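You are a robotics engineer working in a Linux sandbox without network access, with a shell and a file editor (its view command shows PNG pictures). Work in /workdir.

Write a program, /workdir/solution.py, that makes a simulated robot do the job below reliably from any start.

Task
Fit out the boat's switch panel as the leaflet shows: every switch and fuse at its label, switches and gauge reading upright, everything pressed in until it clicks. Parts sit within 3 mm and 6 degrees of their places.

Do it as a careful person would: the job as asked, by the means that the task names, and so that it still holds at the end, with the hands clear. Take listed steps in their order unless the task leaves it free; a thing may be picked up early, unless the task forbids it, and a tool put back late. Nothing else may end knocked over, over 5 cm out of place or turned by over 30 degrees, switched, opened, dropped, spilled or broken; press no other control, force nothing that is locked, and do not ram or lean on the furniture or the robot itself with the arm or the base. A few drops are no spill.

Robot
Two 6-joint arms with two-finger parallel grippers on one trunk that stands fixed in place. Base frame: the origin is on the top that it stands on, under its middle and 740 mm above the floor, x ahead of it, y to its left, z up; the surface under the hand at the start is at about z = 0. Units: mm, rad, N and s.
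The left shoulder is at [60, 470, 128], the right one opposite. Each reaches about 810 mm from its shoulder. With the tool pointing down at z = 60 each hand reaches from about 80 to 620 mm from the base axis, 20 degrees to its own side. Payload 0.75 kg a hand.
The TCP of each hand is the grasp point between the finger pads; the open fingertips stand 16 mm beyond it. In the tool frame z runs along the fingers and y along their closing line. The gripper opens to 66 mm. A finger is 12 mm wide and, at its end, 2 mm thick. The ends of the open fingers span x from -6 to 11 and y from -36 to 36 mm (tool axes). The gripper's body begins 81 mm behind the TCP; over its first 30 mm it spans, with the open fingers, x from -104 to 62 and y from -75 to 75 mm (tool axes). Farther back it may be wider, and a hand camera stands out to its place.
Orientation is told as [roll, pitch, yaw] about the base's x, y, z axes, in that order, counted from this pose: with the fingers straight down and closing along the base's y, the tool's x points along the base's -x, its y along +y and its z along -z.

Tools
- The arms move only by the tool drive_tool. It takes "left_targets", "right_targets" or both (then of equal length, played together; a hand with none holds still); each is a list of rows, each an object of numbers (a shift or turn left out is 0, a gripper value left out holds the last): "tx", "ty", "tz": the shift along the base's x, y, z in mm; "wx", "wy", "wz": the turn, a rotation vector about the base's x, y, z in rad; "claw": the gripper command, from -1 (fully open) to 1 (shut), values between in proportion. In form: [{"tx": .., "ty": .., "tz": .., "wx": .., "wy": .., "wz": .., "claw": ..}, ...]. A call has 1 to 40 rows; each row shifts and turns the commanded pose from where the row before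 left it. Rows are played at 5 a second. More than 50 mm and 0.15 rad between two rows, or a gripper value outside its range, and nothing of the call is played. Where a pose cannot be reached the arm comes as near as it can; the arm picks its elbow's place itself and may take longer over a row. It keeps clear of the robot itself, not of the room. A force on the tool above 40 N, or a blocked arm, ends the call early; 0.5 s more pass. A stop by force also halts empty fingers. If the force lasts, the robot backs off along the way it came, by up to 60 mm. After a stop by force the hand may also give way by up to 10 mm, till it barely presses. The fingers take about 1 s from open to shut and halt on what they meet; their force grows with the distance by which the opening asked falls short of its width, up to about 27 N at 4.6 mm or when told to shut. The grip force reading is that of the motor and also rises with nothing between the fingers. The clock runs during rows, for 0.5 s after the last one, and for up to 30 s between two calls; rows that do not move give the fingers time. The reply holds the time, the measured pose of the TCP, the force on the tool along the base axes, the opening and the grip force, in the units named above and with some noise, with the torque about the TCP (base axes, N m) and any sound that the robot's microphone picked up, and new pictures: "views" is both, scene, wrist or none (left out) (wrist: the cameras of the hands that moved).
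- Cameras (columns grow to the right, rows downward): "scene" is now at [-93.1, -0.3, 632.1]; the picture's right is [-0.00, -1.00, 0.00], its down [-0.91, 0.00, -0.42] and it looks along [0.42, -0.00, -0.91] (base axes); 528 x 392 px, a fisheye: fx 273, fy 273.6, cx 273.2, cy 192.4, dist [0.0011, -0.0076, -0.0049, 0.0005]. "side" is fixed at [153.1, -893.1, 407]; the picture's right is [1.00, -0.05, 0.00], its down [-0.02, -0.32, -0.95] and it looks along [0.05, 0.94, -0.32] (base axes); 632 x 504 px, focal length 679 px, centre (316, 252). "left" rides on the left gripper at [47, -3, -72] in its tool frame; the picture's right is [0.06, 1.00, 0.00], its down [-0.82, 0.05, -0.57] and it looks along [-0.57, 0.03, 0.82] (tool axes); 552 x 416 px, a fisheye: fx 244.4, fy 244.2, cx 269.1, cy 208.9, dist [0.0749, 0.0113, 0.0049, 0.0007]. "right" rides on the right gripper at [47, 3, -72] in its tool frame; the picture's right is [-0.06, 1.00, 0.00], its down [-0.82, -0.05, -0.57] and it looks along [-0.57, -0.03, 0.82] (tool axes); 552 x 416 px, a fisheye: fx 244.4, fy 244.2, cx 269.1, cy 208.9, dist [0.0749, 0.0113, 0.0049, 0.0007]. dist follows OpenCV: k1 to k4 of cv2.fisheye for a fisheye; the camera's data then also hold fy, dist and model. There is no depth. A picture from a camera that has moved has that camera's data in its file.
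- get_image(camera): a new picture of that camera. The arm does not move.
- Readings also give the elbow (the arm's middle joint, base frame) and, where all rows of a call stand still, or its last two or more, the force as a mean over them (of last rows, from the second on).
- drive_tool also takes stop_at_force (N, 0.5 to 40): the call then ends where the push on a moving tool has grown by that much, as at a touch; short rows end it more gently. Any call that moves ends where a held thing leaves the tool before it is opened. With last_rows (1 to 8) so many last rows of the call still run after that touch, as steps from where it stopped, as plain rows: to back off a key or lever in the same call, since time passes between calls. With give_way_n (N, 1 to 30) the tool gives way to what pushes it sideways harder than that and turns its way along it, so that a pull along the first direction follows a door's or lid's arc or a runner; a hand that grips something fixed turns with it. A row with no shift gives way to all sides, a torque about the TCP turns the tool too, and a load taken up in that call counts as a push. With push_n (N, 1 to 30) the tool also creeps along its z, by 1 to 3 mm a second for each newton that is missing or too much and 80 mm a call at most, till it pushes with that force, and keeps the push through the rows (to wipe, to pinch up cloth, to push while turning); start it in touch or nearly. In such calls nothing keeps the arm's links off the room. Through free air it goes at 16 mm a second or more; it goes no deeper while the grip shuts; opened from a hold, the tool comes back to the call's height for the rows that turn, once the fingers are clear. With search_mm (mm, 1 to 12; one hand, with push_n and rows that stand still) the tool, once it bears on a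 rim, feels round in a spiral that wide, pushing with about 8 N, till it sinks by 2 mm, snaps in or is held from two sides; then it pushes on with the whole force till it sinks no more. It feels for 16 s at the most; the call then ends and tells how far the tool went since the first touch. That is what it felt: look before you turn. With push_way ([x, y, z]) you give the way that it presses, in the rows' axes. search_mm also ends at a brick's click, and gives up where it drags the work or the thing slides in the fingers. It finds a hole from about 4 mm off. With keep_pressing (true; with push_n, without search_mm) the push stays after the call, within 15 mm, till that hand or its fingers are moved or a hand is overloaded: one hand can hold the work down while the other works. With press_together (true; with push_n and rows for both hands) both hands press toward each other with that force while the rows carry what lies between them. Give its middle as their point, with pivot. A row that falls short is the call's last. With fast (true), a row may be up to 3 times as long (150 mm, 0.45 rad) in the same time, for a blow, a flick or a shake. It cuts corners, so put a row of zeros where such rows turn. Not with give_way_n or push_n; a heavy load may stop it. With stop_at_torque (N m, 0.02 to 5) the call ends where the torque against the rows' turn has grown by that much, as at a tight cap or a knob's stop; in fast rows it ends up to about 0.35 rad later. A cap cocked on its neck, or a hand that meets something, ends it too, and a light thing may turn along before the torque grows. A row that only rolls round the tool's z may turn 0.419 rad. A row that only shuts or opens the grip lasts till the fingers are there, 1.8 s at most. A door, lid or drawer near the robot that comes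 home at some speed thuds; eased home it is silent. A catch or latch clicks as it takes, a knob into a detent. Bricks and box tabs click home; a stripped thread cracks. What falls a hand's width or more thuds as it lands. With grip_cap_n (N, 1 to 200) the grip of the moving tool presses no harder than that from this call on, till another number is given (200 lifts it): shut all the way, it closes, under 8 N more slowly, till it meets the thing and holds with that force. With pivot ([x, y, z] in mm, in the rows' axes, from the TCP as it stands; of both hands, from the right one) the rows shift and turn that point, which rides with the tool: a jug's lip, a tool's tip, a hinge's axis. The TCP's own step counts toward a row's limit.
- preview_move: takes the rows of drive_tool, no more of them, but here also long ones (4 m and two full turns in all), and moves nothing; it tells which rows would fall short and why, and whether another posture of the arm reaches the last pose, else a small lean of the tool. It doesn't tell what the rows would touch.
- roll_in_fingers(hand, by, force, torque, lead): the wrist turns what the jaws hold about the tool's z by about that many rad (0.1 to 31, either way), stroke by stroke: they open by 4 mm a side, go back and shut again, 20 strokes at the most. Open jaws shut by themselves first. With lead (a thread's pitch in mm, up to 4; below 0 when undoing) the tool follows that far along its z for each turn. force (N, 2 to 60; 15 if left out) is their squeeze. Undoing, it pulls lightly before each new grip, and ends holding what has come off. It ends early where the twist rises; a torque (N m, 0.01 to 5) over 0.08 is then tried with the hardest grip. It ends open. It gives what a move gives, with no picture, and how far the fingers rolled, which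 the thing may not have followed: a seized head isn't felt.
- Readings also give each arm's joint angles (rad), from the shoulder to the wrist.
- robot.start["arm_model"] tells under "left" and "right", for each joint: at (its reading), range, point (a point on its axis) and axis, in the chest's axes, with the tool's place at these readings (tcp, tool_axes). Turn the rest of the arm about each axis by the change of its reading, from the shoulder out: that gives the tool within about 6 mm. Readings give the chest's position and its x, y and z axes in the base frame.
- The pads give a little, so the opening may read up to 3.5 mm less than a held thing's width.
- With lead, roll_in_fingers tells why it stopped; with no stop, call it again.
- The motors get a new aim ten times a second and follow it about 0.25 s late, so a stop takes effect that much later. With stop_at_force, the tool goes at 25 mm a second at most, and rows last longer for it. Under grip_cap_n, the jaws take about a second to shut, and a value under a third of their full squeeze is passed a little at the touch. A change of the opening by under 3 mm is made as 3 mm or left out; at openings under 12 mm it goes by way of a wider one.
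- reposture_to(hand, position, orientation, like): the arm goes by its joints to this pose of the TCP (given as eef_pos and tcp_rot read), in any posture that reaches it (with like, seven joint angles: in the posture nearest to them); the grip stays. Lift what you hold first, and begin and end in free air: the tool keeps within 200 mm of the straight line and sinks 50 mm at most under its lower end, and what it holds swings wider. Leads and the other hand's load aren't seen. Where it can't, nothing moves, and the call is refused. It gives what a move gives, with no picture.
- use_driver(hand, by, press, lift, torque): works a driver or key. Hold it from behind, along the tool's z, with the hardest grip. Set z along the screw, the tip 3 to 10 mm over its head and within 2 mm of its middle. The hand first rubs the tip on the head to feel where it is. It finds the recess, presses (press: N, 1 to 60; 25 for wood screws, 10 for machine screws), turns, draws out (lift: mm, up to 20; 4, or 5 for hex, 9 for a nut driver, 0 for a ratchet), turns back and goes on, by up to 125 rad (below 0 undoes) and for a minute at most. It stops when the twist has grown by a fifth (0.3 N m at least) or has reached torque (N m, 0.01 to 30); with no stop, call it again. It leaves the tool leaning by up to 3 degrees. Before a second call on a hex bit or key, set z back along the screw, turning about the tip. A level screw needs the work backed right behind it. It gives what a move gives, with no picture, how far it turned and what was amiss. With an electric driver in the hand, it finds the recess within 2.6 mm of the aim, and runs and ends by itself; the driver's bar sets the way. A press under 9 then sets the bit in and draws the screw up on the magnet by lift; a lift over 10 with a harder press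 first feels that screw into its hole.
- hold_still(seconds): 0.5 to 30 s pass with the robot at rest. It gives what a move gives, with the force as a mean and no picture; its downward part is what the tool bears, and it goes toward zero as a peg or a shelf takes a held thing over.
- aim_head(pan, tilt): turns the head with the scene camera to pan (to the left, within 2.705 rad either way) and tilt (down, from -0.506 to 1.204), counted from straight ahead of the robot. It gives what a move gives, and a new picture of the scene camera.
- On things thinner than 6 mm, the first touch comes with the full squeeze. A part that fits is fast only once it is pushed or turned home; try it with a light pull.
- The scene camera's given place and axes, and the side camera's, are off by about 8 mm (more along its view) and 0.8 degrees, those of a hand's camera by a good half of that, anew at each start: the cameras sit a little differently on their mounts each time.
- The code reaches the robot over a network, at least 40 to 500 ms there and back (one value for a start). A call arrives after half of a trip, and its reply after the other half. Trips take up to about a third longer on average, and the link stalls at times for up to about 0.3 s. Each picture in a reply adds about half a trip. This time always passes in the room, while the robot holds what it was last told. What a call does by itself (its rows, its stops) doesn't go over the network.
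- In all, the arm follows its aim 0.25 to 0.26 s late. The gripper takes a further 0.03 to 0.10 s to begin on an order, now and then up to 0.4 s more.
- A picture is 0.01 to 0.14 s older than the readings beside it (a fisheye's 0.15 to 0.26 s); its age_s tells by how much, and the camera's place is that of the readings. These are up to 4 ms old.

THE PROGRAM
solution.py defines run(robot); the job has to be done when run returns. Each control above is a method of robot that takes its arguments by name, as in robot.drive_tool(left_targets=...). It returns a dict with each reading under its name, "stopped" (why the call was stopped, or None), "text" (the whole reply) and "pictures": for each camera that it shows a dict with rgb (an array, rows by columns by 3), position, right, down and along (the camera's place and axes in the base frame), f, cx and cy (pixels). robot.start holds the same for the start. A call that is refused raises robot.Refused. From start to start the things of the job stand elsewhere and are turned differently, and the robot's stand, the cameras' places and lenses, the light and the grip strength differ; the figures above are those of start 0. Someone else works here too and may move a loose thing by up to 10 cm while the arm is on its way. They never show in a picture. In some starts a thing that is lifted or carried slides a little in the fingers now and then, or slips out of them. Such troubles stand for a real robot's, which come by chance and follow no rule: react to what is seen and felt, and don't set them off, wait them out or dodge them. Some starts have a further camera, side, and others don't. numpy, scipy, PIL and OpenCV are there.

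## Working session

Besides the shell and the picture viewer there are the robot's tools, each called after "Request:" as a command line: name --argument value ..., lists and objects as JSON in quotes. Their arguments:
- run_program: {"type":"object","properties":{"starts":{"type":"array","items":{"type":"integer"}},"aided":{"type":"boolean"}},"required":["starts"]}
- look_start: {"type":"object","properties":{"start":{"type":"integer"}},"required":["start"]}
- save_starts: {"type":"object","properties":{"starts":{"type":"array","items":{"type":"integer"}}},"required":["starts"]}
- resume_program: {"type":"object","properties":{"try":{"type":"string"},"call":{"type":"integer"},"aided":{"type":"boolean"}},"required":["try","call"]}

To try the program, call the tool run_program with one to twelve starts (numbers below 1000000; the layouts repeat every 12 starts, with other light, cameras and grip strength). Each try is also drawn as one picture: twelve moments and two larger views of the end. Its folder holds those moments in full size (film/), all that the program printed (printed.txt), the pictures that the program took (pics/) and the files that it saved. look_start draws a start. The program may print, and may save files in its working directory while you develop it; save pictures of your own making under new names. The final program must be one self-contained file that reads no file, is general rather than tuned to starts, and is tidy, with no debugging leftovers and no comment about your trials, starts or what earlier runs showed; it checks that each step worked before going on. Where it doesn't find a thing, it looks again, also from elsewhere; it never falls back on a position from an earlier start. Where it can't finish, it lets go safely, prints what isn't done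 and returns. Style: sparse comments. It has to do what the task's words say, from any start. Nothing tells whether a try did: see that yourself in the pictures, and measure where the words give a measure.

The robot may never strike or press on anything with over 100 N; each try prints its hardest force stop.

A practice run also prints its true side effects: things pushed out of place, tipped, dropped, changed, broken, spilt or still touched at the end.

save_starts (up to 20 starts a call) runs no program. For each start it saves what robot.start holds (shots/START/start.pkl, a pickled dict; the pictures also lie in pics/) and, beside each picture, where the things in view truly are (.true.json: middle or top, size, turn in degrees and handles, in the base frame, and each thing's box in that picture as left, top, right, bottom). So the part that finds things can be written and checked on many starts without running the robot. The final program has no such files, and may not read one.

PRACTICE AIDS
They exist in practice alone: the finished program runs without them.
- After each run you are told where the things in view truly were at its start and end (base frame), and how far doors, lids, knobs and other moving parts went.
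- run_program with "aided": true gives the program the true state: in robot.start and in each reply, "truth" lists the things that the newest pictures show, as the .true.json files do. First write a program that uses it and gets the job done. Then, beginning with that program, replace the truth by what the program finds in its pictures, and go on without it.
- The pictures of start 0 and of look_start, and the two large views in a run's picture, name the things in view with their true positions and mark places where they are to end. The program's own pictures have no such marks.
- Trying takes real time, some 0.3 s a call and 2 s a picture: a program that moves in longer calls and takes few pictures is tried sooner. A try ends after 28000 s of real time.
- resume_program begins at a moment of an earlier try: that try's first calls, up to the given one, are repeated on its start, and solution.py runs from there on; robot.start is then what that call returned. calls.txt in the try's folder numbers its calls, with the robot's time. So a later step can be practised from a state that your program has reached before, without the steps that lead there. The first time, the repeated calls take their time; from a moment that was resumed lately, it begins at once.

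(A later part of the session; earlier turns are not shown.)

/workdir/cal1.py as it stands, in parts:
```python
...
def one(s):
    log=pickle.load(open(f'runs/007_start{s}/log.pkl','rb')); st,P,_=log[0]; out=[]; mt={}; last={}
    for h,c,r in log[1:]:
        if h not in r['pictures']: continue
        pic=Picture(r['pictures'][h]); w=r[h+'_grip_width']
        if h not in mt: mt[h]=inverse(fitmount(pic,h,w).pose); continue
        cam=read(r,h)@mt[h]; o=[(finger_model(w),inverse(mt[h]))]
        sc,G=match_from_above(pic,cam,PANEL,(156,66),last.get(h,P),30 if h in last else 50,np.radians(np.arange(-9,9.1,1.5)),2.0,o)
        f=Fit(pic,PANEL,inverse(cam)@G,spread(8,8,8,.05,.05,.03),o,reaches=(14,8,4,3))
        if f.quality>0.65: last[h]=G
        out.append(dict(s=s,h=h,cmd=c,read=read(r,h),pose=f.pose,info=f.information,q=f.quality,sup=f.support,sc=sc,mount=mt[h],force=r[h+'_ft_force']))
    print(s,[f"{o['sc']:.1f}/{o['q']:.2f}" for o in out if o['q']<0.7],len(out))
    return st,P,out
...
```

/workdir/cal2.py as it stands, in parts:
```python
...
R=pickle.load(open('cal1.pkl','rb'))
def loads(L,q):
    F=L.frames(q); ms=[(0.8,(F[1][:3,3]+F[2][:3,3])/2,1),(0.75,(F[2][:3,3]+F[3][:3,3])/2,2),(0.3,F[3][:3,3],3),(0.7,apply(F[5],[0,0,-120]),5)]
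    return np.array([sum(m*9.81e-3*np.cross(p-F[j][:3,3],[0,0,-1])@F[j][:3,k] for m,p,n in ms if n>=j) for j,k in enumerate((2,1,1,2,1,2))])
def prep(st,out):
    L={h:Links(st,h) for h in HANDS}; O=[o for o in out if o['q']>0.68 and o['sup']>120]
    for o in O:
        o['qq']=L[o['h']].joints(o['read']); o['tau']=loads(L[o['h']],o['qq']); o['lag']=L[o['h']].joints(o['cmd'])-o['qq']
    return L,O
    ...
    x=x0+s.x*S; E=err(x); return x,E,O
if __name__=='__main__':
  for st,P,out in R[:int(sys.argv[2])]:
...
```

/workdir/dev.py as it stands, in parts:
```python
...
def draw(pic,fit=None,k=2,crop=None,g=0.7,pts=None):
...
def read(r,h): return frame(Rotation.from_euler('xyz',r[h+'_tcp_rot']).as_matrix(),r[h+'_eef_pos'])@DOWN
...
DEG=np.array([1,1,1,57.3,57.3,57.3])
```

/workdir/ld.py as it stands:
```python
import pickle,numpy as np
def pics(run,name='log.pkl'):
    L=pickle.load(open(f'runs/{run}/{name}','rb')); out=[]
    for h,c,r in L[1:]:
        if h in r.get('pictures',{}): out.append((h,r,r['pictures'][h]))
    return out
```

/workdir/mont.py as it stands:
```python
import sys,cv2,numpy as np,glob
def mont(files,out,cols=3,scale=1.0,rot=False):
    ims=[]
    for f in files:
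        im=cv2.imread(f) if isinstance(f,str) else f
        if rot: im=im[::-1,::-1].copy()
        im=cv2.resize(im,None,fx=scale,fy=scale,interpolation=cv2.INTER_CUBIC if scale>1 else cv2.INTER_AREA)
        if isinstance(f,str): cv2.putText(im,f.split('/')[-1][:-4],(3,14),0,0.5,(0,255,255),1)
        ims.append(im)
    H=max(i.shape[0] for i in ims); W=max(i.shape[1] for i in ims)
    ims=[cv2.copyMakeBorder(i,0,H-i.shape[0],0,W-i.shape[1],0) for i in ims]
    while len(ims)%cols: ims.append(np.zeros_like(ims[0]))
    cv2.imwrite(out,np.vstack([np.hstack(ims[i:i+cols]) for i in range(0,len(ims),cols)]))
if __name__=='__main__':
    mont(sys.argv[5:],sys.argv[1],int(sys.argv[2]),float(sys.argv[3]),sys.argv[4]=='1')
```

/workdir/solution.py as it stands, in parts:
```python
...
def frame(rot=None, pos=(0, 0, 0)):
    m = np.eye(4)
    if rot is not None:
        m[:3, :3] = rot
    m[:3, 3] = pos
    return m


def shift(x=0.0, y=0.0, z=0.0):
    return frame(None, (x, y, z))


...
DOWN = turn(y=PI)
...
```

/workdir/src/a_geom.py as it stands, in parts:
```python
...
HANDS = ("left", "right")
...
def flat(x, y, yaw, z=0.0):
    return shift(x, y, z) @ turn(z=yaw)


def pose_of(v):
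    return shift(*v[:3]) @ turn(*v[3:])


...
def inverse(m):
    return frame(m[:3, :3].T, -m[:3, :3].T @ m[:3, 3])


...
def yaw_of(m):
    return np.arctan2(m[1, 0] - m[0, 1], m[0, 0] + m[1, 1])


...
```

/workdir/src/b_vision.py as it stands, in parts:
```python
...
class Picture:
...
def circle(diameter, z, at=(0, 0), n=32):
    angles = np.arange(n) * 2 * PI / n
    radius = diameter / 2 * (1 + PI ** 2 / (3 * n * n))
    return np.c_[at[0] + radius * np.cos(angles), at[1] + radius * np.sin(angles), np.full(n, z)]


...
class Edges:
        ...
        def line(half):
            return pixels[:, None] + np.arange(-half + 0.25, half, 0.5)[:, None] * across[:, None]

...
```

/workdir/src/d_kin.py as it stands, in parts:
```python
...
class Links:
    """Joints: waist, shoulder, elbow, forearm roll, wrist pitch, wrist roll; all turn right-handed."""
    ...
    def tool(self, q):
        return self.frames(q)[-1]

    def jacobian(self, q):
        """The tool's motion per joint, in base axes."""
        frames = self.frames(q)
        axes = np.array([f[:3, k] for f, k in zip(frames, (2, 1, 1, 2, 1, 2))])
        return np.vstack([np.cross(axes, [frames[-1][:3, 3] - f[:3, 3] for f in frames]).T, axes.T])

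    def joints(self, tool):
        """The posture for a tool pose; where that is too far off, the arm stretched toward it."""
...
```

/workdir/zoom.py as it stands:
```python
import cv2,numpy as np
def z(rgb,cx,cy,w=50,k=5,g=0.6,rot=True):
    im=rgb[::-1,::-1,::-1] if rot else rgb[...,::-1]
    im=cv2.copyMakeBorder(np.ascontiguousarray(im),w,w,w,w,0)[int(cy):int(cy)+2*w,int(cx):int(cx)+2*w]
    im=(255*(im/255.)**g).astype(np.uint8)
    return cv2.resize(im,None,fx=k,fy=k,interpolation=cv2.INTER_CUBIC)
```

View /workdir/start0/pics/000_scene.png

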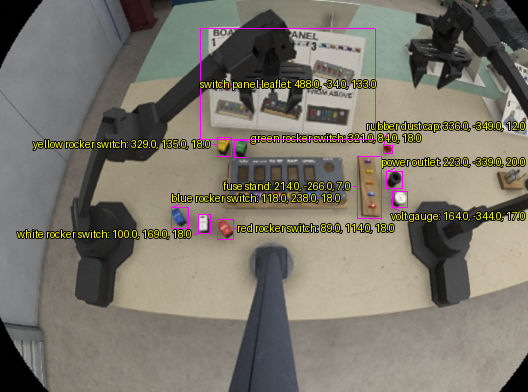

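```bash
cd /workdir; export OMP_NUM_THREADS=1; cat > cal3.py <<'E'
from cal2 import *
def solve(st,P,out,mode):
    L,O=prep(st,out)
    def err(x):
        G=flat(x[0],x[1],x[2],x[3]); E=[]
        for o in O:
            k=HANDS.index(o['h']); y=x[4+k*30:34+k*30]
            q=o['qq']+y[:6]+y[12:18]*o['tau']+y[18:24]*np.tanh(o['lag']/0.002)*[1,0,0,1,0,1]+y[24:30]*np.tanh(o['tau']/0.03)*[0,0,0,1,1,1]
            t=L[o['h']].tool(q)@pose_of(y[6:12]); obs=G@inverse(o['pose'])@inverse(o['mount'])
            E.append(np.r_[obs[:3,3]-t[:3,3],cv2.Rodrigues(obs[:3,:3]@t[:3,:3].T)[0].ravel()])
        return np.array(E)
    sg=np.r_[[.05]*6,np.array([1,1,1,.004,.004,.004])*(1 if 'm' in mode else 0),np.array([0,.01,.01,.03,.03,0])*(1 if 'c' in mode else 0),np.array([1,0,0,1,0,1])*(.01 if 'b' in mode else 0),np.array([0,0,0,1,1,1])*(.01 if 'g' in mode else 0)]
    x0=np.r_[P[0,3],P[1,3],yaw_of(P),48,np.zeros(60)]; S=np.r_[20,20,.03,5,sg,sg]; F=np.flatnonzero(S); z=np.zeros(64); W=np.array([.5,.5,.5,.003,.003,.003])
    for it in range(5):
        e=(err(x0+z*S)/W).ravel()
        if it in (0,2): J=np.array([((err(x0+(z+1e-4*np.eye(64)[i])*S)/W).ravel()-e)/1e-4 for i in F]).T
        w=1/(1+(e/3)**2) if it>1 else np.ones(len(e))
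        z[F]-=np.linalg.solve((J.T*w)@J+np.eye(len(F)),(J.T*w)@e+z[F])
    x=x0+z*S; return x,err(x),O
if __name__=='__main__':
  for st,P,out in R[:int(sys.argv[2])]:
    for mode in sys.argv[1].split(','):
        x,E,O=solve(st,P,out,mode); print(out[0]['s'],mode,'z %.1f'%x[3],'rms',np.sqrt((E**2).mean(0))*DEG)
        if len(mode)>3:
          for k in (0,1):
            y=x[4+k*30:34+k*30]; print('   off',y[:6]*57.3,'mt',y[6:12]*DEG,'c',y[13:17]*57.3,'b',y[[18,21,23]]*57.3,'g',y[27:30]*57.3)
E
time python cal3.py o,m,mc,mb,mg,mcbg 5
```

```text
0 o z 47.8 rms [1.05 0.9  0.91 0.2  0.33 0.09]
0 m z 49.5 rms [0.47 0.58 1.   0.15 0.25 0.08]
0 mc z 49.2 rms [0.46 0.52 0.96 0.16 0.25 0.08]
0 mb z 49.4 rms [0.47 0.57 1.   0.15 0.25 0.07]
0 mg z 49.7 rms [0.47 0.55 1.   0.16 0.24 0.08]
0 mcbg z 49.1 rms [0.45 0.49 0.97 0.15 0.25 0.07]
   off [-0.32  0.53 -1.39  2.04  0.32 -0.3 ] mt [ 1.16  0.31 -0.28  0.1  -0.26 -0.  ] c [-0.04  0.32 -0.3  -0.47] b [ 0.01 -0.03  0.05] g [-0.06  0.    0.  ]
   off [ 0.65  0.6   0.72 -1.63 -0.22 -5.16] mt [ 1.41  0.17 -1.44 -0.14 -0.04 -0.03] c [ 0.   -0.35 -0.11  2.52] b [-0.01 -0.04  0.  ] g [-0.02 -0.12  0.  ]
1 o z 48.4 rms [0.9  0.77 0.58 0.15 0.22 0.09]
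1 m z 50.2 rms [0.52 0.55 0.56 0.14 0.18 0.1 ]
1 mc z 48.6 rms [0.48 0.52 0.49 0.15 0.18 0.08]
1 mb z 50.1 rms [0.48 0.57 0.55 0.15 0.18 0.09]
1 mg z 50.1 rms [0.53 0.51 0.56 0.14 0.18 0.09]
1 mcbg z 48.6 rms [0.45 0.52 0.48 0.15 0.18 0.07]
   off [-0.78  0.75 -1.32  3.08  0.26 -0.07] mt [ 0.79  0.1  -0.11  0.03 -0.19 -0.  ] c [-0.04  0.32 -0.9   0.18] b [-0.03 -0.02  0.06] g [ 0.   -0.02  0.  ]
   off [ 1.38  1.09  0.09 -3.82  0.17 -0.25] mt [ 1.39  0.11 -1.49  0.01 -0.13 -0.  ] c [-0.02 -0.23 -1.24  0.  ] b [ 0.01 -0.04 -0.03] g [0.03 0.06 0.  ]
3 o z 49.7 rms [0.98 0.91 0.96 0.18 0.29 0.08]
3 m z 50.4 rms [0.45 0.73 0.87 0.16 0.26 0.08]
3 mc z 50.6 rms [0.45 0.71 0.86 0.15 0.26 0.08]
3 mb z 50.4 rms [0.45 0.72 0.88 0.15 0.26 0.08]
3 mg z 50.8 rms [0.45 0.71 0.87 0.16 0.25 0.08]
3 mcbg z 50.7 rms [0.46 0.69 0.86 0.15 0.25 0.08]
   off [-1.43  0.01 -1.59  3.25 -2.47  0.31] mt [ 0.91  0.08  0.58  0.07 -0.1   0.  ] c [-0.01  0.35 -1.04 -0.12] b [-0.02  0.09  0.04] g [ 0.05 -0.07  0.  ]
   off [-1.02  0.   -0.53  1.44  0.29 -1.18] mt [ 1.57  0.08 -0.8  -0.06 -0.13 -0.01] c [-0.   -0.   -0.13 -0.44] b [-0.03 -0.06 -0.03] g [-0.08 -0.02  0.  ]
6 o z 49.1 rms [0.97 0.75 1.05 0.22 0.37 0.11]
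6 m z 49.4 rms [0.47 0.67 1.01 0.15 0.2  0.09]
6 mc z 49.5 rms [0.47 0.67 1.01 0.14 0.19 0.08]
6 mb z 49.7 rms [0.47 0.64 1.01 0.14 0.2  0.09]
6 mg z 49.8 rms [0.46 0.67 1.01 0.14 0.2  0.09]
6 mcbg z 49.9 rms [0.46 0.65 1.01 0.14 0.19 0.08]
   off [ 1.25 -0.43  0.18 -2.29  0.55  0.15] mt [ 1.22 -0.14 -0.86  0.17 -0.33  0.  ] c [-0.   -0.01 -0.18  0.34] b [-0.11 -0.09 -0.05] g [-0.   -0.07  0.  ]
   off [ 1.77  0.23  0.01 -3.37 -3.    0.01] mt [ 0.98 -0.22 -0.41 -0.13 -0.39 -0.  ] c [-0.01  0.09 -0.93 -0.3 ] b [-0.02 -0.01 -0.02] g [ 0.03 -0.    0.  ]
8 o z 49.1 rms [1.27 0.85 0.77 0.25 0.3  0.11]
8 m z 50.0 rms [0.48 0.65 0.78 0.16 0.25 0.1 ]
8 mc z 50.6 rms [0.49 0.62 0.77 0.15 0.25 0.1 ]
8 mb z 50.1 rms [0.48 0.65 0.78 0.16 0.25 0.1 ]
8 mg z 50.2 rms [0.5  0.63 0.79 0.16 0.24 0.1 ]
8 mcbg z 50.6 rms [0.48 0.61 0.77 0.15 0.24 0.1 ]
   off [-0.43 -0.42 -1.02  0.59 -0.32 -1.98] mt [ 1.48  0.18 -1.39  0.16 -0.26 -0.01] c [ 0.    0.37 -0.29  0.58] b [ 0.    0.   -0.02] g [-0.02 -0.1   0.  ]
   off [-0.96 -0.47 -0.33  1.91  2.08 -1.06] mt [ 1.38  0.2  -0.55 -0.08 -0.26 -0.01] c [ 0.02  0.04  0.9  -0.36] b [-0.01  0.01 -0.04] g [-0.    0.07  0.  ]
real	0m10.681s
user	0m10.516s
sys	0m0.068s
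```

```bash
cd /workdir; cat > t4.py <<'E'
from dev import *
P=pics('006_start0')
ims=[]
for i in (10,12,14,35,37,39,41,43,45):
    h,r,d=P[i]; ims.append(draw(Picture(d),k=1,g=0.75))
mont(ims,'v/a.png',3,1.0)
E
python t4.py; cat runs/006_start0/printed.txt | head -20; cat shots/0/pics/000_scene.true.json | python -c "
import json,sys
for t in json.load(sys.stdin): print(t)" | cut -c1-260
```

```text
left [170, 40, 80] (0, -0.3, 0) time: 11.6
left_eef_pos: [174.8, 30.0, 78.0]
left_tcp_rot: [-0.054, -0.269, 0.018]
left_ft_force: [-2.5, 10.9, -0.2]
left_mean force: [9.37, -34.29, -19.09]
left_torque: [0.21, 0.02, 0.05]
left_grip_width: 61.9
left_grip_force: 0.0
left_joint angles: [1.428, 0.351, 0.0, 1.627, -0.293, 1.091, 1.564]
left_elbow: [83.1, 313.0, 388.9]
right_eef_pos: [336.2, -355.4, 288.5]
right_tcp_rot: [-0.005, 0.01, 0.0]
right_ft_force: [3.0, 1.4, 1.7]
right_mean force: [2.36, 1.38, 2.44]
right_torque: [-0.13, 0.18, 0.02]
right_grip_width: 66.1
right_grip_force: 0.0
right_joint angles: [0.394, -0.175, 0.0, 1.564, -0.002, 1.765, 0.393]
right_elbow: [66.1, -468.3, 434.0]
left joints allow a turn about the tool's z of: [4.538, -1.396]
time_s
things
```

View /workdir/v/a.png

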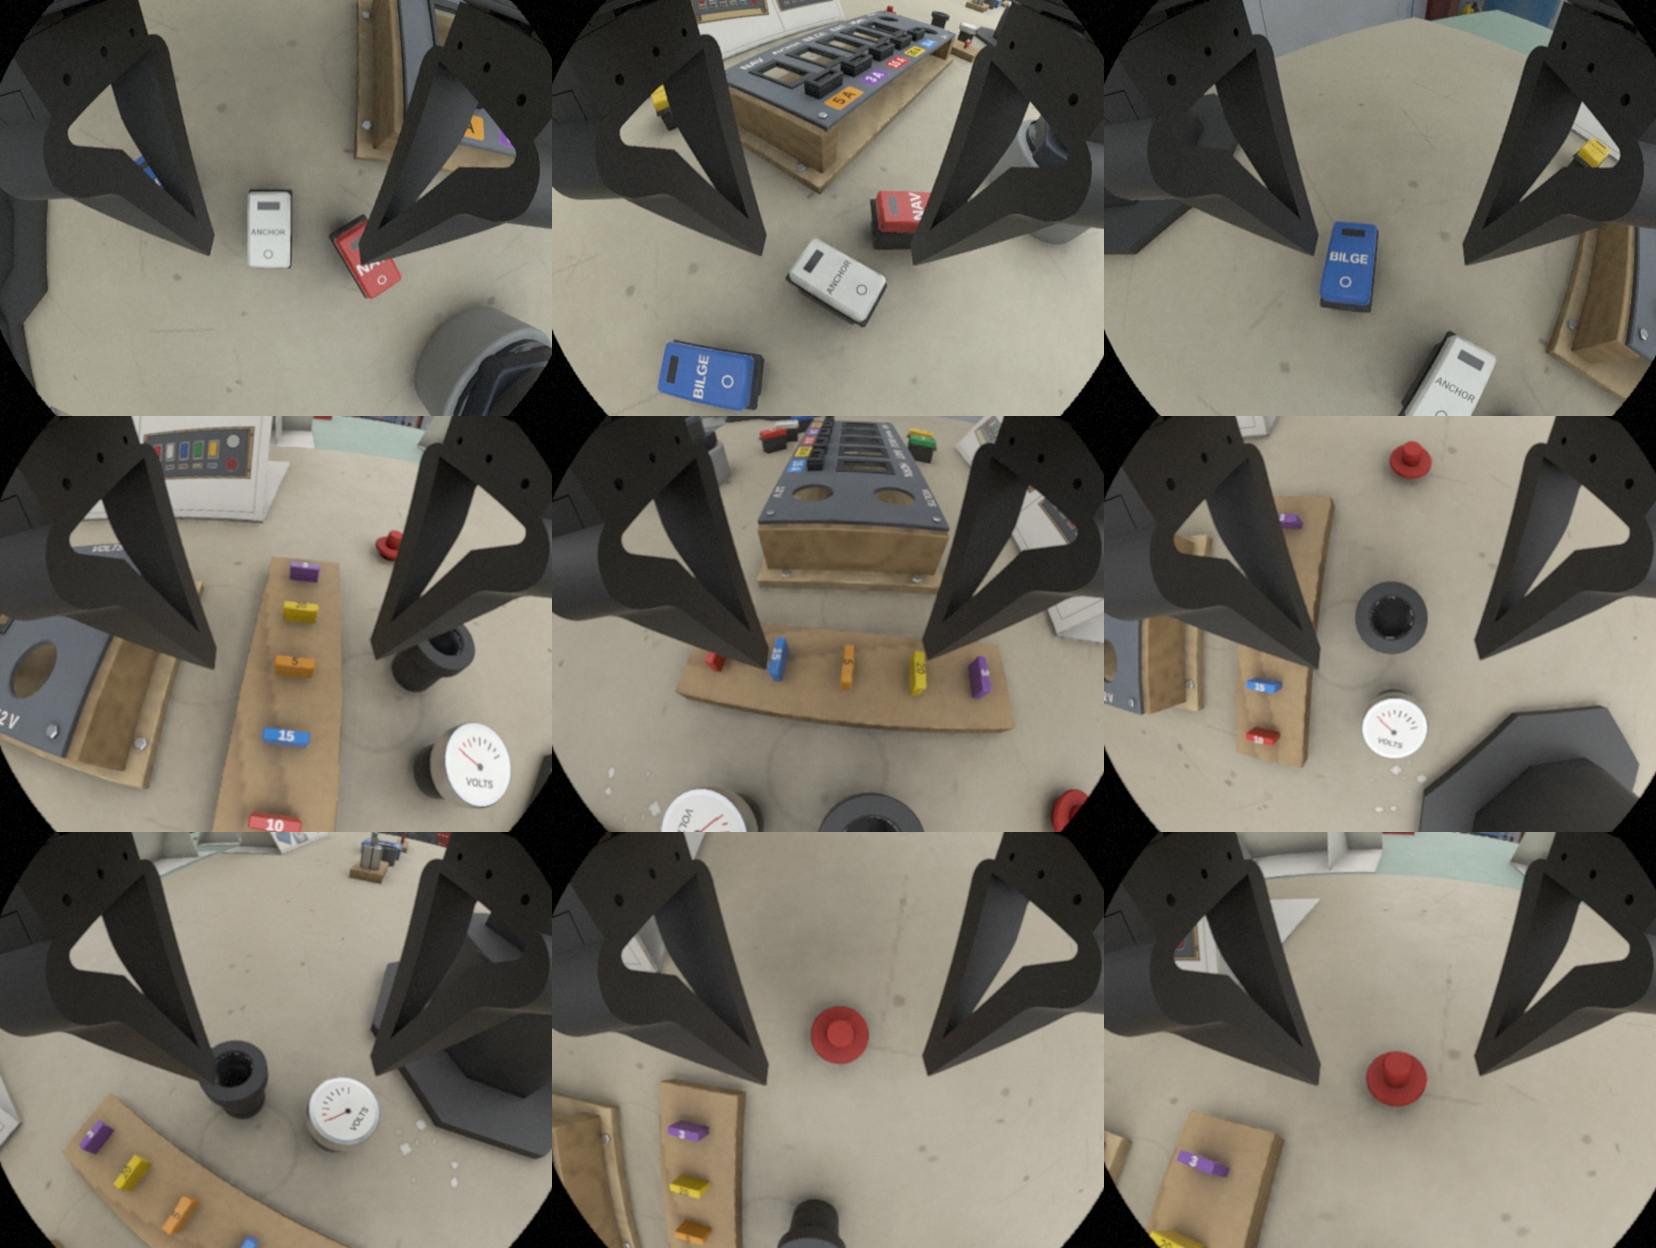

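```bash
cd /workdir; python -c "
import json
for t in json.load(open('shots/0/pics/000_scene.true.json'))['things']: print(t)" | cut -c1-260
cat > t4.py <<'E'
from dev import *
from zoom import z
P=pics('006_start0')
ims=[]
for i,x,y in ((12,285,280),(12,355,220),(12,160,370),(14,245,265),(14,345,375),(11,276,240),(35,430,240),(35,470,350),(41,235,245),(41,345,280),(45,292,245),(39,288,200)):
    h,r,d=P[i]; ims.append(z(d['rgb'],x,y,55,4,0.55))
mont(ims,'v/a.png',4,1.0)
E
python t4.py
```

```text
{'name': 'red rocker switch', 'centre': [89.0, 114.0, 18.0], 'size': [24.0, 44.0, 35.0], 'yaw': -53.0, 'tilt': 0, 'foot_top_z': [0.0, 35.0], 'box': [217, 219, 233, 239]}
{'name': 'white rocker switch', 'centre': [100.0, 169.0, 18.0], 'size': [24.0, 44.0, 35.0], 'yaw': -85.0, 'tilt': 0, 'foot_top_z': [0.0, 35.0], 'box': [198, 214, 210, 233]}
{'name': 'blue rocker switch', 'centre': [118.0, 238.0, 18.0], 'size': [24.0, 44.0, 35.0], 'yaw': -56.0, 'tilt': 0, 'foot_top_z': [0.0, 35.0], 'box': [171, 207, 188, 228]}
{'name': 'green rocker switch', 'centre': [321.0, 84.0, 18.0], 'size': [24.0, 44.0, 35.0], 'yaw': -105.0, 'tilt': 0, 'foot_top_z': [0.0, 35.0], 'box': [234, 140, 247, 157]}
{'name': 'yellow rocker switch', 'centre': [329.0, 135.0, 18.0], 'size': [24.0, 44.0, 35.0], 'yaw': -108.0, 'tilt': 0, 'foot_top_z': [0.0, 35.0], 'box': [217, 137, 231, 156]}
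{'name': 'orange fuse', 'centre': [214.0, -266.0, 17.0], 'size': [19.0, 5.0, 19.0], 'yaw': -94.0, 'tilt': 0, 'foot_top_z': [7.0, 26.0]}
{'name': 'purple fuse', 'centre': [281.0, -271.0, 17.0], 'size': [19.0, 5.0, 19.0], 'yaw': -94.0, 'tilt': 0, 'foot_top_z': [7.0, 26.0]}
{'name': 'red fuse', 'centre': [146.0, -262.0, 17.0], 'size': [19.0, 5.0, 19.0], 'yaw': -94.0, 'tilt': 0, 'foot_top_z': [7.0, 26.0]}
{'name': 'yellow fuse', 'centre': [248.0, -269.0, 17.0], 'size': [19.0, 5.0, 19.0], 'yaw': -94.0, 'tilt': 0, 'foot_top_z': [7.0, 26.0]}
{'name': 'blue fuse', 'centre': [180.0, -264.0, 17.0], 'size': [19.0, 5.0, 19.0], 'yaw': -94.0, 'tilt': 0, 'foot_top_z': [7.0, 26.0]}
{'name': 'volt gauge', 'centre': [164.0, -344.0, 17.0], 'size': [36.0, 36.0, 34.0], 'yaw': -104.0, 'tilt': 0, 'foot_top_z': [0.0, 34.0], 'box': [392, 191, 407, 207]}
{'name': 'power outlet', 'centre': [223.0, -339.0, 20.0], 'size': [36.0, 36.0, 39.0], 'yaw': -101.0, 'tilt': 0, 'foot_top_z': [0.0, 39.0], 'box': [386, 171, 402, 188]}
{'name': 'rubber dust cap', 'centre': [336.0, -349.0, 12.0], 'size': [30.0, 30.0, 23.0], 'yaw': -66.0, 'tilt': 0, 'foot_top_z': [0.0, 23.0], 'box': [383, 145, 392, 153]}
{'name': 'switch panel leaflet', 'centre': [488.0, -34.0, 133.0], 'size': [420.0, 193.0, 265.0], 'yaw': -96.0, 'tilt': 0, 'foot_top_z': [0.0, 265.0], 'box': [200, 28, 375, 139]}
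{'name': 'fuse stand', 'centre': [214.0, -266.0, 7.0], 'size': [180.0, 50.0, 14.0], 'yaw': -4.0, 'tilt': 0, 'foot_top_z': [0.0, 14.0], 'box': [357, 156, 381, 218]}
```

View /workdir/v/a.png

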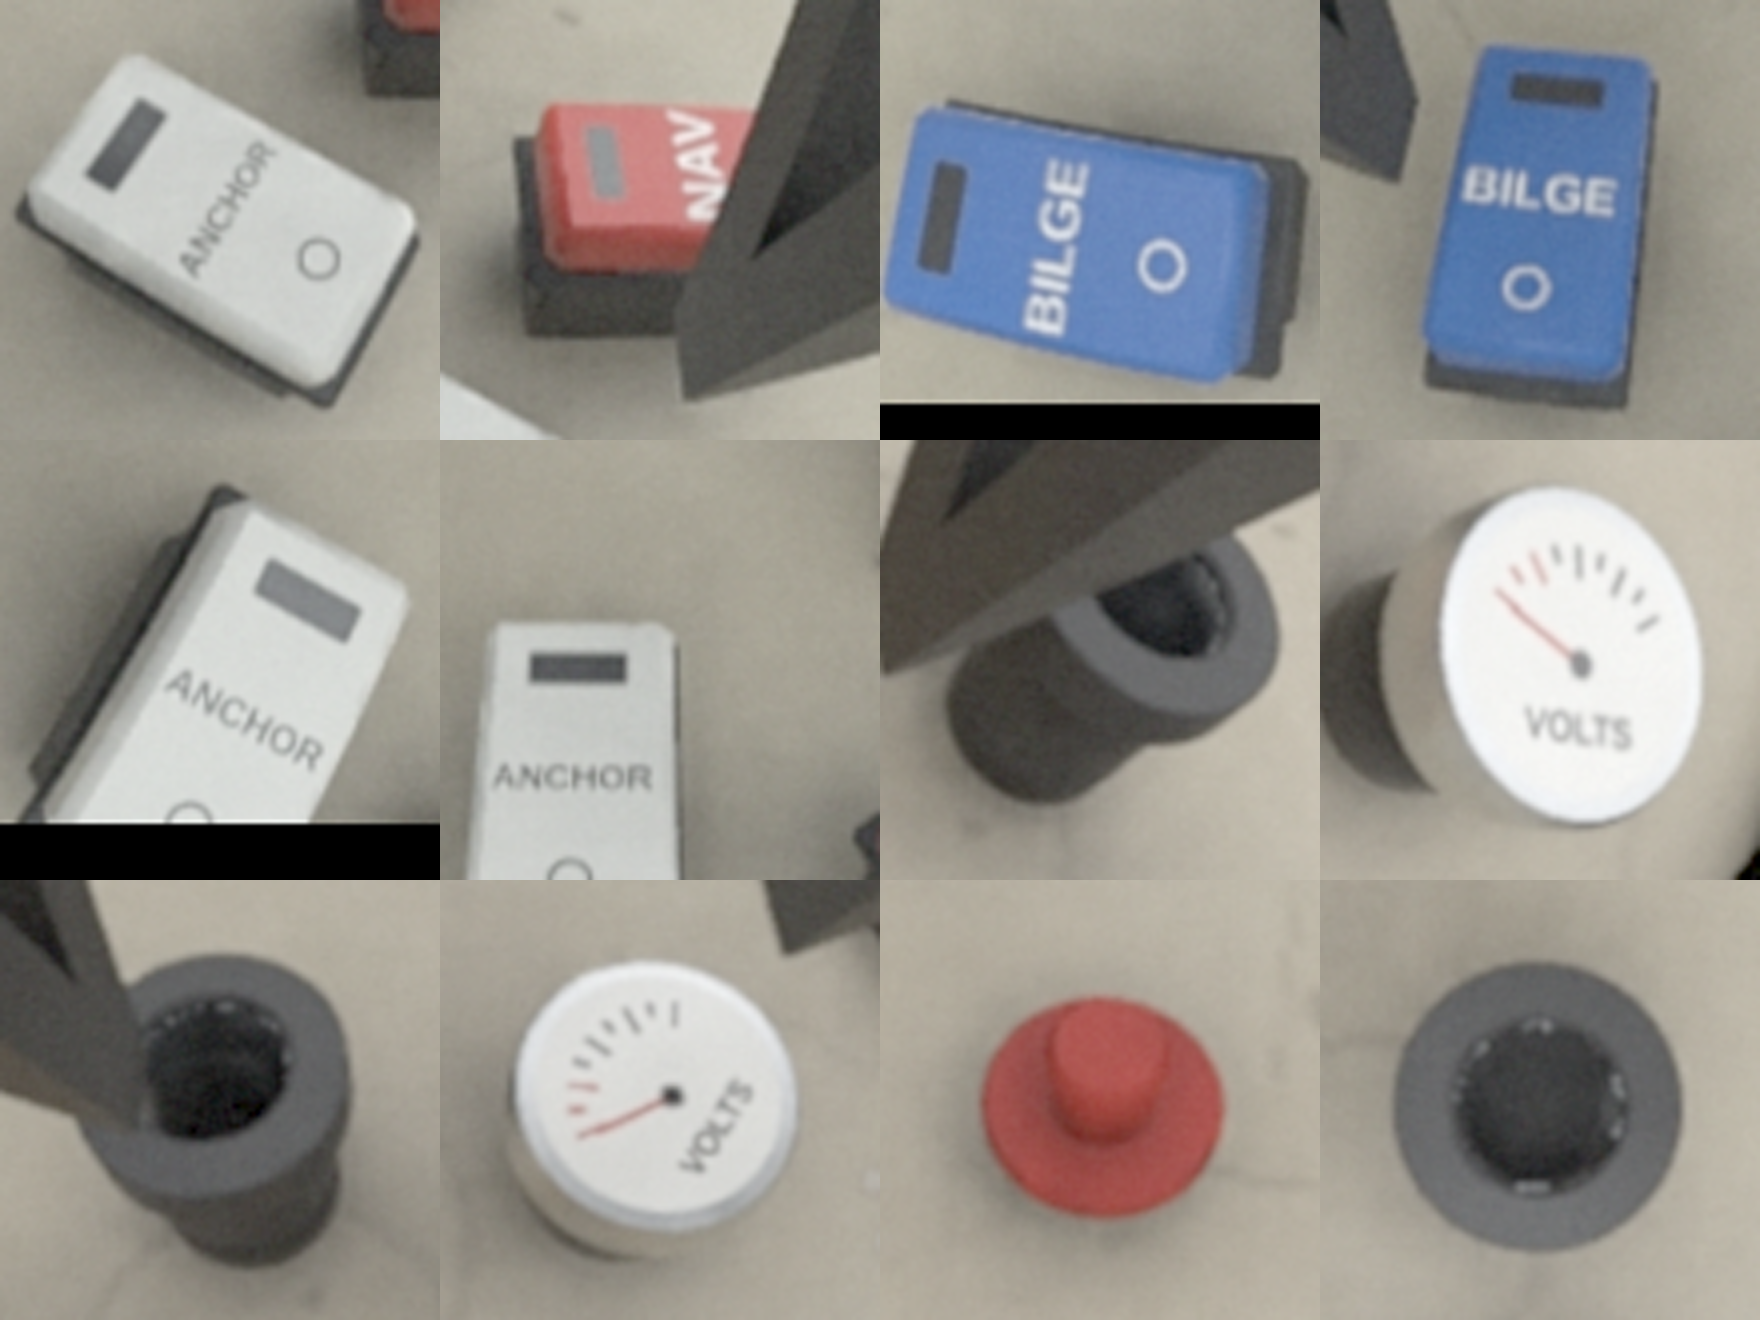

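```bash
cd /workdir; export OMP_NUM_THREADS=1; cat > k1.py <<'E'
from dev import *
from cal2 import loads
import matplotlib; matplotlib.use('Agg'); import matplotlib.pyplot as plt
fig,ax=plt.subplots(3,6,figsize=(18,9))
for s,col in zip((0,1,3,6,8),'rgbck'):
    log=pickle.load(open(f'runs/007_start{s}/log.pkl','rb')); st=log[0][0]
    for hand,mk in zip(HANDS,'.x'):
        L=Links(st,hand); X=[];Y=[];G=[];D=[];prev=None
        for h,c,r in log[1:]:
            if h!=hand: continue
            q=L.joints(read(r,h)); lag=L.joints(c)-q
            tau=L.jacobian(q).T@np.r_[np.array(r[h+'_mean force'])/1000,r[h+'_torque']]
            if prev is not None: X.append(lag*1000);Y.append(tau);G.append(loads(L,q));D.append(q-prev)
            prev=q
        X,Y,G,D=map(np.array,(X,Y,G,D))
        for j in range(6):
            ax[0,j].plot(X[:,j],Y[:,j],col+mk); ax[1,j].plot(G[:,j],X[:,j],col+mk); ax[2,j].plot(D[:,j],X[:,j],col+mk)
        print(s,hand,[round(np.polyfit(X[:,j],Y[:,j],1)[0]*1000,1) for j in range(6)])
plt.tight_layout(); plt.savefig('v/a.png',dpi=80)
E
python k1.py
```

```text
Traceback (most recent call last):
  File "/workdir/k1.py", line 3, in <module>
    import matplotlib; matplotlib.use('Agg'); import matplotlib.pyplot as plt
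    ^^^^^^^^^^^^^^^^^
ModuleNotFoundError: No module named 'matplotlib'
```

```bash
cd /workdir; export OMP_NUM_THREADS=1; cat > plot.py <<'E'
import cv2,numpy as np
COL=[(0,0,220),(0,160,0),(220,0,0),(180,160,0),(0,0,0),(200,0,200),(0,140,255),(120,120,120)]
def plot(series,title='',size=(300,260),line=False):
    im=np.full((size[1],size[0],3),255,np.uint8); A=np.vstack([np.c_[x,y] for x,y in series]); lo,hi=A.min(0),A.max(0); sp=hi-lo+1e-9
    f=lambda p:np.round(np.c_[10+(p[:,0]-lo[0])/sp[0]*(size[0]-20),size[1]-18-(p[:,1]-lo[1])/sp[1]*(size[1]-40)]).astype(np.int32)
    z=f(np.zeros((1,2)))[0]; cv2.line(im,(0,int(z[1])),(size[0],int(z[1])),(210,210,210)); cv2.line(im,(int(z[0]),0),(int(z[0]),size[1]),(210,210,210))
    for i,(x,y) in enumerate(series):
        P=f(np.c_[x,y])
        if line: cv2.polylines(im,[P],False,COL[i%8],1,cv2.LINE_AA)
        for p in P: cv2.circle(im,tuple(map(int,p)),2,COL[i%8],-1)
    cv2.putText(im,f'{title} y {lo[1]:.3g}..{hi[1]:.3g}',(3,13),0,0.42,(0,0,0),1,cv2.LINE_AA); cv2.putText(im,f'x {lo[0]:.3g}..{hi[0]:.3g}',(3,size[1]-4),0,0.42,(0,0,0),1,cv2.LINE_AA)
    cv2.rectangle(im,(0,0),(size[0]-1,size[1]-1),(150,150,150)); return im
E
cat > k1.py <<'E'
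from dev import *
from cal2 import loads
from plot import plot
S=[[[] for j in range(6)] for i in range(3)]
for s in (0,1,3,6,8):
    log=pickle.load(open(f'runs/007_start{s}/log.pkl','rb')); st=log[0][0]; X=[];Y=[];G=[];D=[]
    for hand in HANDS:
        L=Links(st,hand); prev=None
        for h,c,r in log[1:]:
            if h!=hand: continue
            q=L.joints(read(r,h)); lag=L.joints(c)-q
            tau=L.jacobian(q).T@np.r_[np.array(r[h+'_mean force'])/1000,r[h+'_torque']]
            if prev is not None: X.append(lag*1000);Y.append(tau);G.append(loads(L,q));D.append(q-prev)
            prev=q
    X,Y,G,D=map(np.array,(X,Y,G,D))
    for j in range(6):
        S[0][j].append((X[:,j],Y[:,j])); S[1][j].append((G[:,j],X[:,j])); S[2][j].append((D[:,j],X[:,j]))
    print(s,[round(float(np.polyfit(X[:,j],Y[:,j],1)[0]*1000),1) for j in range(6)])
mont([plot(S[i][j],('tau/lag','lag/G','lag/dq')[i]+str(j)) for i in range(3) for j in range(6)],'v/a.png',6)
E
python k1.py
```

```text
0 [-2.7, 5.1, -46.3, -2.6, -0.1, 0.1]
1 [-3.0, -2.0, -64.4, -0.9, -1.8, 0.6]
3 [4.0, 23.2, -150.0, -0.1, 60.7, 0.3]
6 [-1.7, -7.0, -135.2, -3.1, 20.9, -0.2]
8 [-12.7, 6.5, -75.8, -6.0, 25.6, -1.7]
```

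View /workdir/v/a.png

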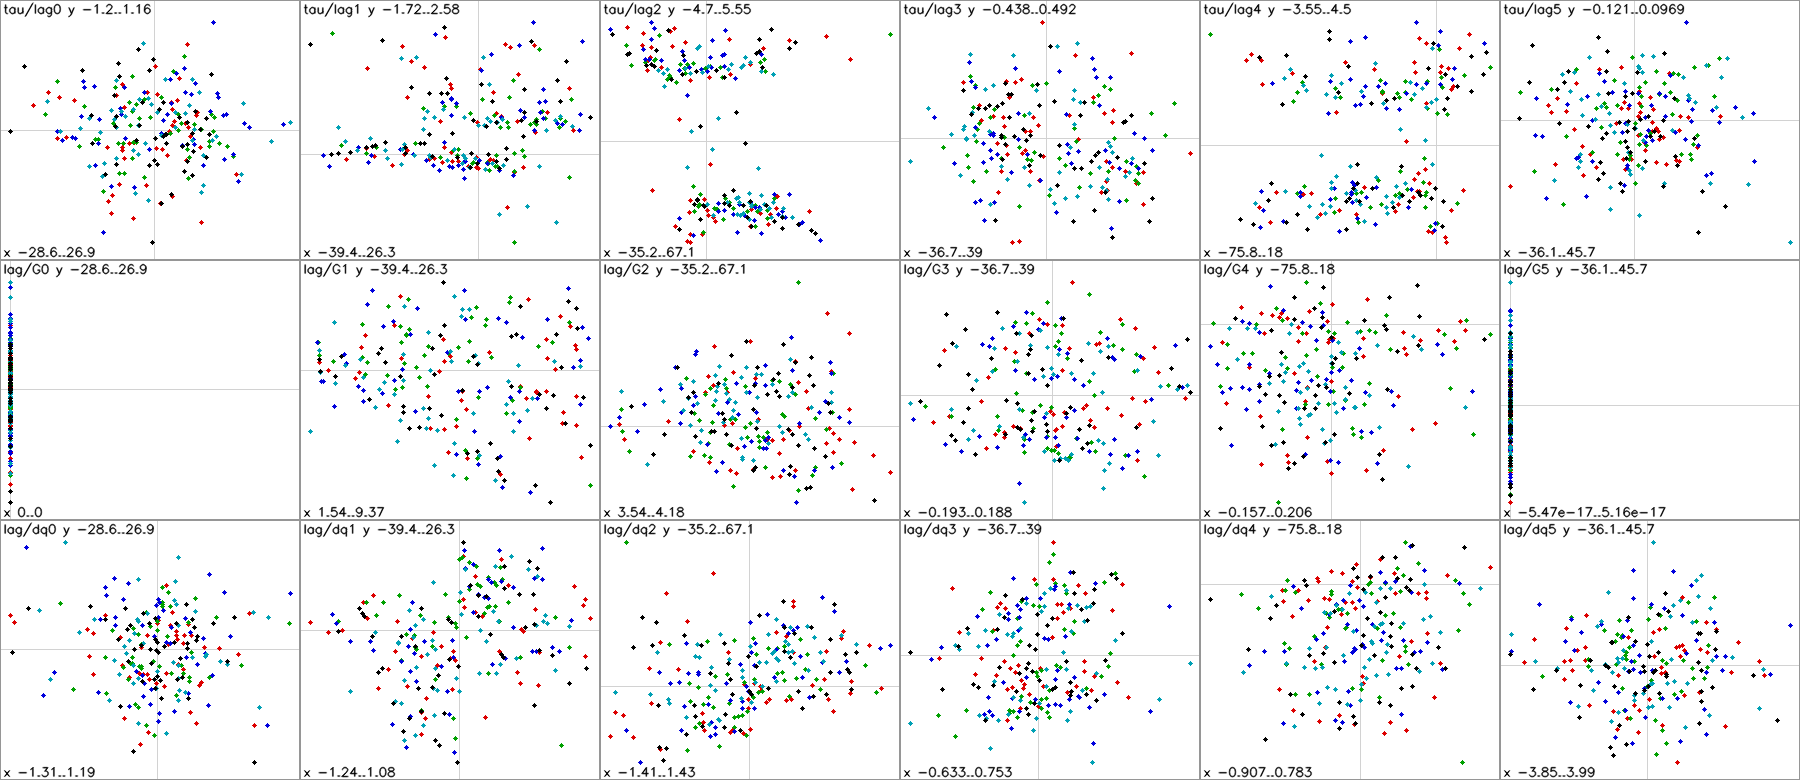

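```bash
cd /workdir; cat > ex2.py <<'E'
import pickle
def run(robot):
    r=robot.start; h='right'; L=Links(r,h); log=[]
    def read(r): return frame(Rotation.from_euler('xyz',r[h+'_tcp_rot']).as_matrix(),r[h+'_eef_pos'])@DOWN
    cmd=[read(r)]
    def rows(poses,still=1,**kw):
        R=[]
        for N in poses:
            d=N[:3,3]-cmd[0][:3,3]; w=Rotation.from_matrix(N[:3,:3]@cmd[0][:3,:3].T).as_rotvec(); cmd[0]=N
            R.append(dict(zip(('tx','ty','tz','wx','wy','wz'),map(float,np.r_[d,w])),claw=1))
        r=robot.drive_tool(**{h+'_targets':R+[{}]*still},**kw)
        if r['stopped']: print(r['text'][-400:]); cmd[0]=read(r)
        return r
    def line(T,n):
        q0,q1=L.joints(cmd[0]),L.joints(T); return [L.tool(q0+(q1-q0)*s) for s in np.linspace(0,1,n+1)[1:]]
    for k,T in enumerate((flat(330,-440,0,120)@DOWN,flat(200,20,1.4,140)@DOWN)):
        r=robot.reposture_to(hand=h,position=T[:3,3].tolist(),orientation=[0,0,float(yaw_of(T@DOWN))]); cmd[0]=T; print(r['text'][-300:], r[h+'_eef_pos'], r[h+'_tcp_rot'])
        q0=L.joints(T)
        for s in np.r_[np.arange(0,11),np.arange(9,-11,-1),np.arange(-9,11)]:
            r=rows([L.tool(q0+s*0.004)],2); log.append((k,cmd[0],r))
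        for t in range(3):
            r=robot.hold_still(seconds=3); log.append((k+10,cmd[0],r))
        if k==0:
            r=rows(line(flat(330,-440,0,35)@DOWN,10),2)
            for i in range(40):
                r=rows([shift(z=-1.5)@cmd[0]],2); log.append((20,cmd[0],r))
                if r['stopped']: break
            r=rows([shift(z=10*i)@cmd[0] for i in range(1,12)],2)
    pickle.dump((robot.start,log),open('log.pkl','wb'))
E
cat src/[a-d]_*.py ex2.py > solution.py
```

```text
(no output)
```

Request:
run_program --starts '[0]'

```text
start 0: the program crashed; ended at 116 s after 76 calls; force stops 1, the hardest at 44 N; side effects: none; picture: runs/008_start0/film.png
truly, at the start (base frame, mm): red rocker switch middle [89.0, 114.0, 18.0], turned -53.0 degrees; white rocker switch middle [100.0, 169.0, 18.0], turned -85.0 degrees; blue rocker switch middle [118.0, 238.0, 18.0], turned -56.0 degrees; green rocker switch middle [321.0, 84.0, 18.0], turned -105.0 degrees; yellow rocker switch middle [329.0, 135.0, 18.0], turned -108.0 degrees; orange fuse middle [214.0, -266.0, 17.0], turned -94.0 degrees; purple fuse middle [281.0, -271.0, 17.0], turned -94.0 degrees; red fuse middle [146.0, -262.0, 17.0], turned -94.0 degrees; yellow fuse middle [248.0, -269.0, 17.0], turned -94.0 degrees; blue fuse middle [180.0, -264.0, 17.0], turned -94.0 degrees; volt gauge middle [164.0, -344.0, 17.0], turned -104.0 degrees; power outlet middle [223.0, -339.0, 20.0], turned -101.0 degrees; rubber dust cap middle [336.0, -349.0, 12.0], turned -66.0 degrees; switch panel leaflet middle [488.0, -34.0, 133.0], turned -96.0 degrees; fuse stand middle [214.0, -266.0, 7.0], turned -4.0 degrees
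truly, at the end (base frame, mm): red rocker switch middle [89.0, 114.0, 18.0], turned -53.0 degrees; white rocker switch middle [100.0, 169.0, 18.0], turned -85.0 degrees; blue rocker switch middle [118.0, 238.0, 18.0], turned -56.0 degrees; green rocker switch middle [321.0, 84.0, 18.0], turned -105.0 degrees; yellow rocker switch middle [329.0, 135.0, 18.0], turned -108.0 degrees; orange fuse middle [214.0, -266.0, 17.0], turned -94.0 degrees; purple fuse middle [281.0, -271.0, 17.0], turned -94.0 degrees; red fuse middle [146.0, -262.0, 17.0], turned -94.0 degrees; yellow fuse middle [248.0, -269.0, 17.0], turned -94.0 degrees; blue fuse middle [180.0, -264.0, 17.0], turned -94.0 degrees; volt gauge middle [164.0, -344.0, 17.0], turned -104.0 degrees; power outlet middle [223.0, -339.0, 20.0], turned -101.0 degrees; rubber dust cap middle [336.0, -349.0, 12.0], turned -66.0 degrees; fuse stand middle [214.0, -266.0, 7.0], turned -4.0 degrees; switch panel leaflet middle [488.0, -34.0, 133.0], turned -96.0 degrees; motor rotor middle [235.0, -840.0, 50.0], turned -80.0 degrees
: [-0.1, 0.31, 0.0]
right_grip_width: 66.1
right_grip_force: 0.1
right_joint angles: [0.113, -0.199, 0.0, 2.175, -0.002, 1.185, 0.112]
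right_elbow: [59.1, -470.1, 433.8]
chest position: [0.0, -0.1, 128.1]
chest axes: [[1.0, 0.0, 0.0], [0.0, 1.0, 0.0], [0.0, 0.0, 1.0]]
head pan, tilt: [-0.003, 1.136] [328.9, -439.6, 115.7] [-0.003, 0.019, 0.0]
oints allow a turn about the tool's z of: [2.967, -3.142]
chest position: [0.0, -0.1, 128.1]
chest axes: [[1.0, 0.0, 0.0001], [0.0, 1.0, -0.0001], [-0.0001, 0.0001, 1.0]]
head pan, tilt: [-0.003, 1.136]
stops so far: 1, the hardest at 44 N
stopped in row 3 (right hand): the force on the tool passed its limit at 44 N (the readings are from after the stop); the commanded pose is now the measured one
Traceback (most recent call last):
  File "solution.py", line 458, in run
    r=robot.reposture_to(hand=h,position=T[:3,3].tolist(),orientation=[0,0,float(yaw_of(T@DOWN))]); cmd[0]=T; print(r['text'][-300:], r[h+'_eef_pos'], r[h+'_tcp_rot'])
Refused: it found no way there; nothing moved
```

```bash
cd /workdir; python - <<'E'
s=open('ex2.py').read()
s=s.replace("r=robot.reposture_to(hand=h,position=T[:3,3].tolist(),orientation=[0,0,float(yaw_of(T@DOWN))]); cmd[0]=T; print(r['text'][-300:], r[h+'_eef_pos'], r[h+'_tcp_rot'])",
"""if k==0: r=robot.reposture_to(hand=h,position=T[:3,3].tolist(),orientation=[0,0,float(yaw_of(T@DOWN))]); cmd[0]=T
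        else: rows(line(T,25),2)""").replace("flat(200,20,1.4,140)","flat(150,60,1.4,110)").replace("r=rows([shift(z=10*i)@cmd[0] for i in range(1,12)],2)","""r=rows([shift(z=10*i)@cmd[0] for i in range(1,22)],2)
            robot.drive_tool(left_targets=[dict(ty=40)]*10)""")
open('ex2.py','w').write(s)
E
cat src/[a-d]_*.py ex2.py > solution.py
```

```text
(no output)
```

Request:
run_program --starts '[0]'

```text
start 0: the program ran to its end; ended at 208 s after 131 calls; force stops 1, the hardest at 48 N; side effects: none; picture: runs/009_start0/film.png
truly, at the start (base frame, mm): red rocker switch middle [89.0, 114.0, 18.0], turned -53.0 degrees; white rocker switch middle [100.0, 169.0, 18.0], turned -85.0 degrees; blue rocker switch middle [118.0, 238.0, 18.0], turned -56.0 degrees; green rocker switch middle [321.0, 84.0, 18.0], turned -105.0 degrees; yellow rocker switch middle [329.0, 135.0, 18.0], turned -108.0 degrees; orange fuse middle [214.0, -266.0, 17.0], turned -94.0 degrees; purple fuse middle [281.0, -271.0, 17.0], turned -94.0 degrees; red fuse middle [146.0, -262.0, 17.0], turned -94.0 degrees; yellow fuse middle [248.0, -269.0, 17.0], turned -94.0 degrees; blue fuse middle [180.0, -264.0, 17.0], turned -94.0 degrees; volt gauge middle [164.0, -344.0, 17.0], turned -104.0 degrees; power outlet middle [223.0, -339.0, 20.0], turned -101.0 degrees; rubber dust cap middle [336.0, -349.0, 12.0], turned -66.0 degrees; switch panel leaflet middle [488.0, -34.0, 133.0], turned -96.0 degrees; fuse stand middle [214.0, -266.0, 7.0], turned -4.0 degrees
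truly, at the end (base frame, mm): red rocker switch middle [89.0, 114.0, 18.0], turned -53.0 degrees; white rocker switch middle [100.0, 169.0, 18.0], turned -85.0 degrees; blue rocker switch middle [118.0, 238.0, 18.0], turned -56.0 degrees; green rocker switch middle [321.0, 84.0, 18.0], turned -105.0 degrees; yellow rocker switch middle [329.0, 135.0, 18.0], turned -108.0 degrees; orange fuse middle [214.0, -266.0, 17.0], turned -94.0 degrees; purple fuse middle [281.0, -271.0, 17.0], turned -94.0 degrees; red fuse middle [146.0, -262.0, 17.0], turned -94.0 degrees; yellow fuse middle [248.0, -269.0, 17.0], turned -94.0 degrees; blue fuse middle [180.0, -264.0, 17.0], turned -94.0 degrees; volt gauge middle [164.0, -344.0, 17.0], turned -104.0 degrees; power outlet middle [223.0, -339.0, 20.0], turned -101.0 degrees; rubber dust cap middle [336.0, -349.0, 12.0], turned -66.0 degrees; fuse stand middle [214.0, -266.0, 7.0], turned -4.0 degrees; switch panel leaflet middle [488.0, -34.0, 133.0], turned -96.0 degrees
oints allow a turn about the tool's z of: [2.967, -3.142]
chest position: [0.0, -0.1, 128.1]
chest axes: [[1.0, 0.0, 0.0001], [0.0, 1.0, -0.0001], [-0.0001, 0.0001, 1.0]]
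head pan, tilt: [-0.003, 1.136]
stops so far: 1, the hardest at 48 N
stopped in row 3 (right hand): the force on the tool passed its limit at 48 N (the readings are from after the stop); the commanded pose is now the measured one
```

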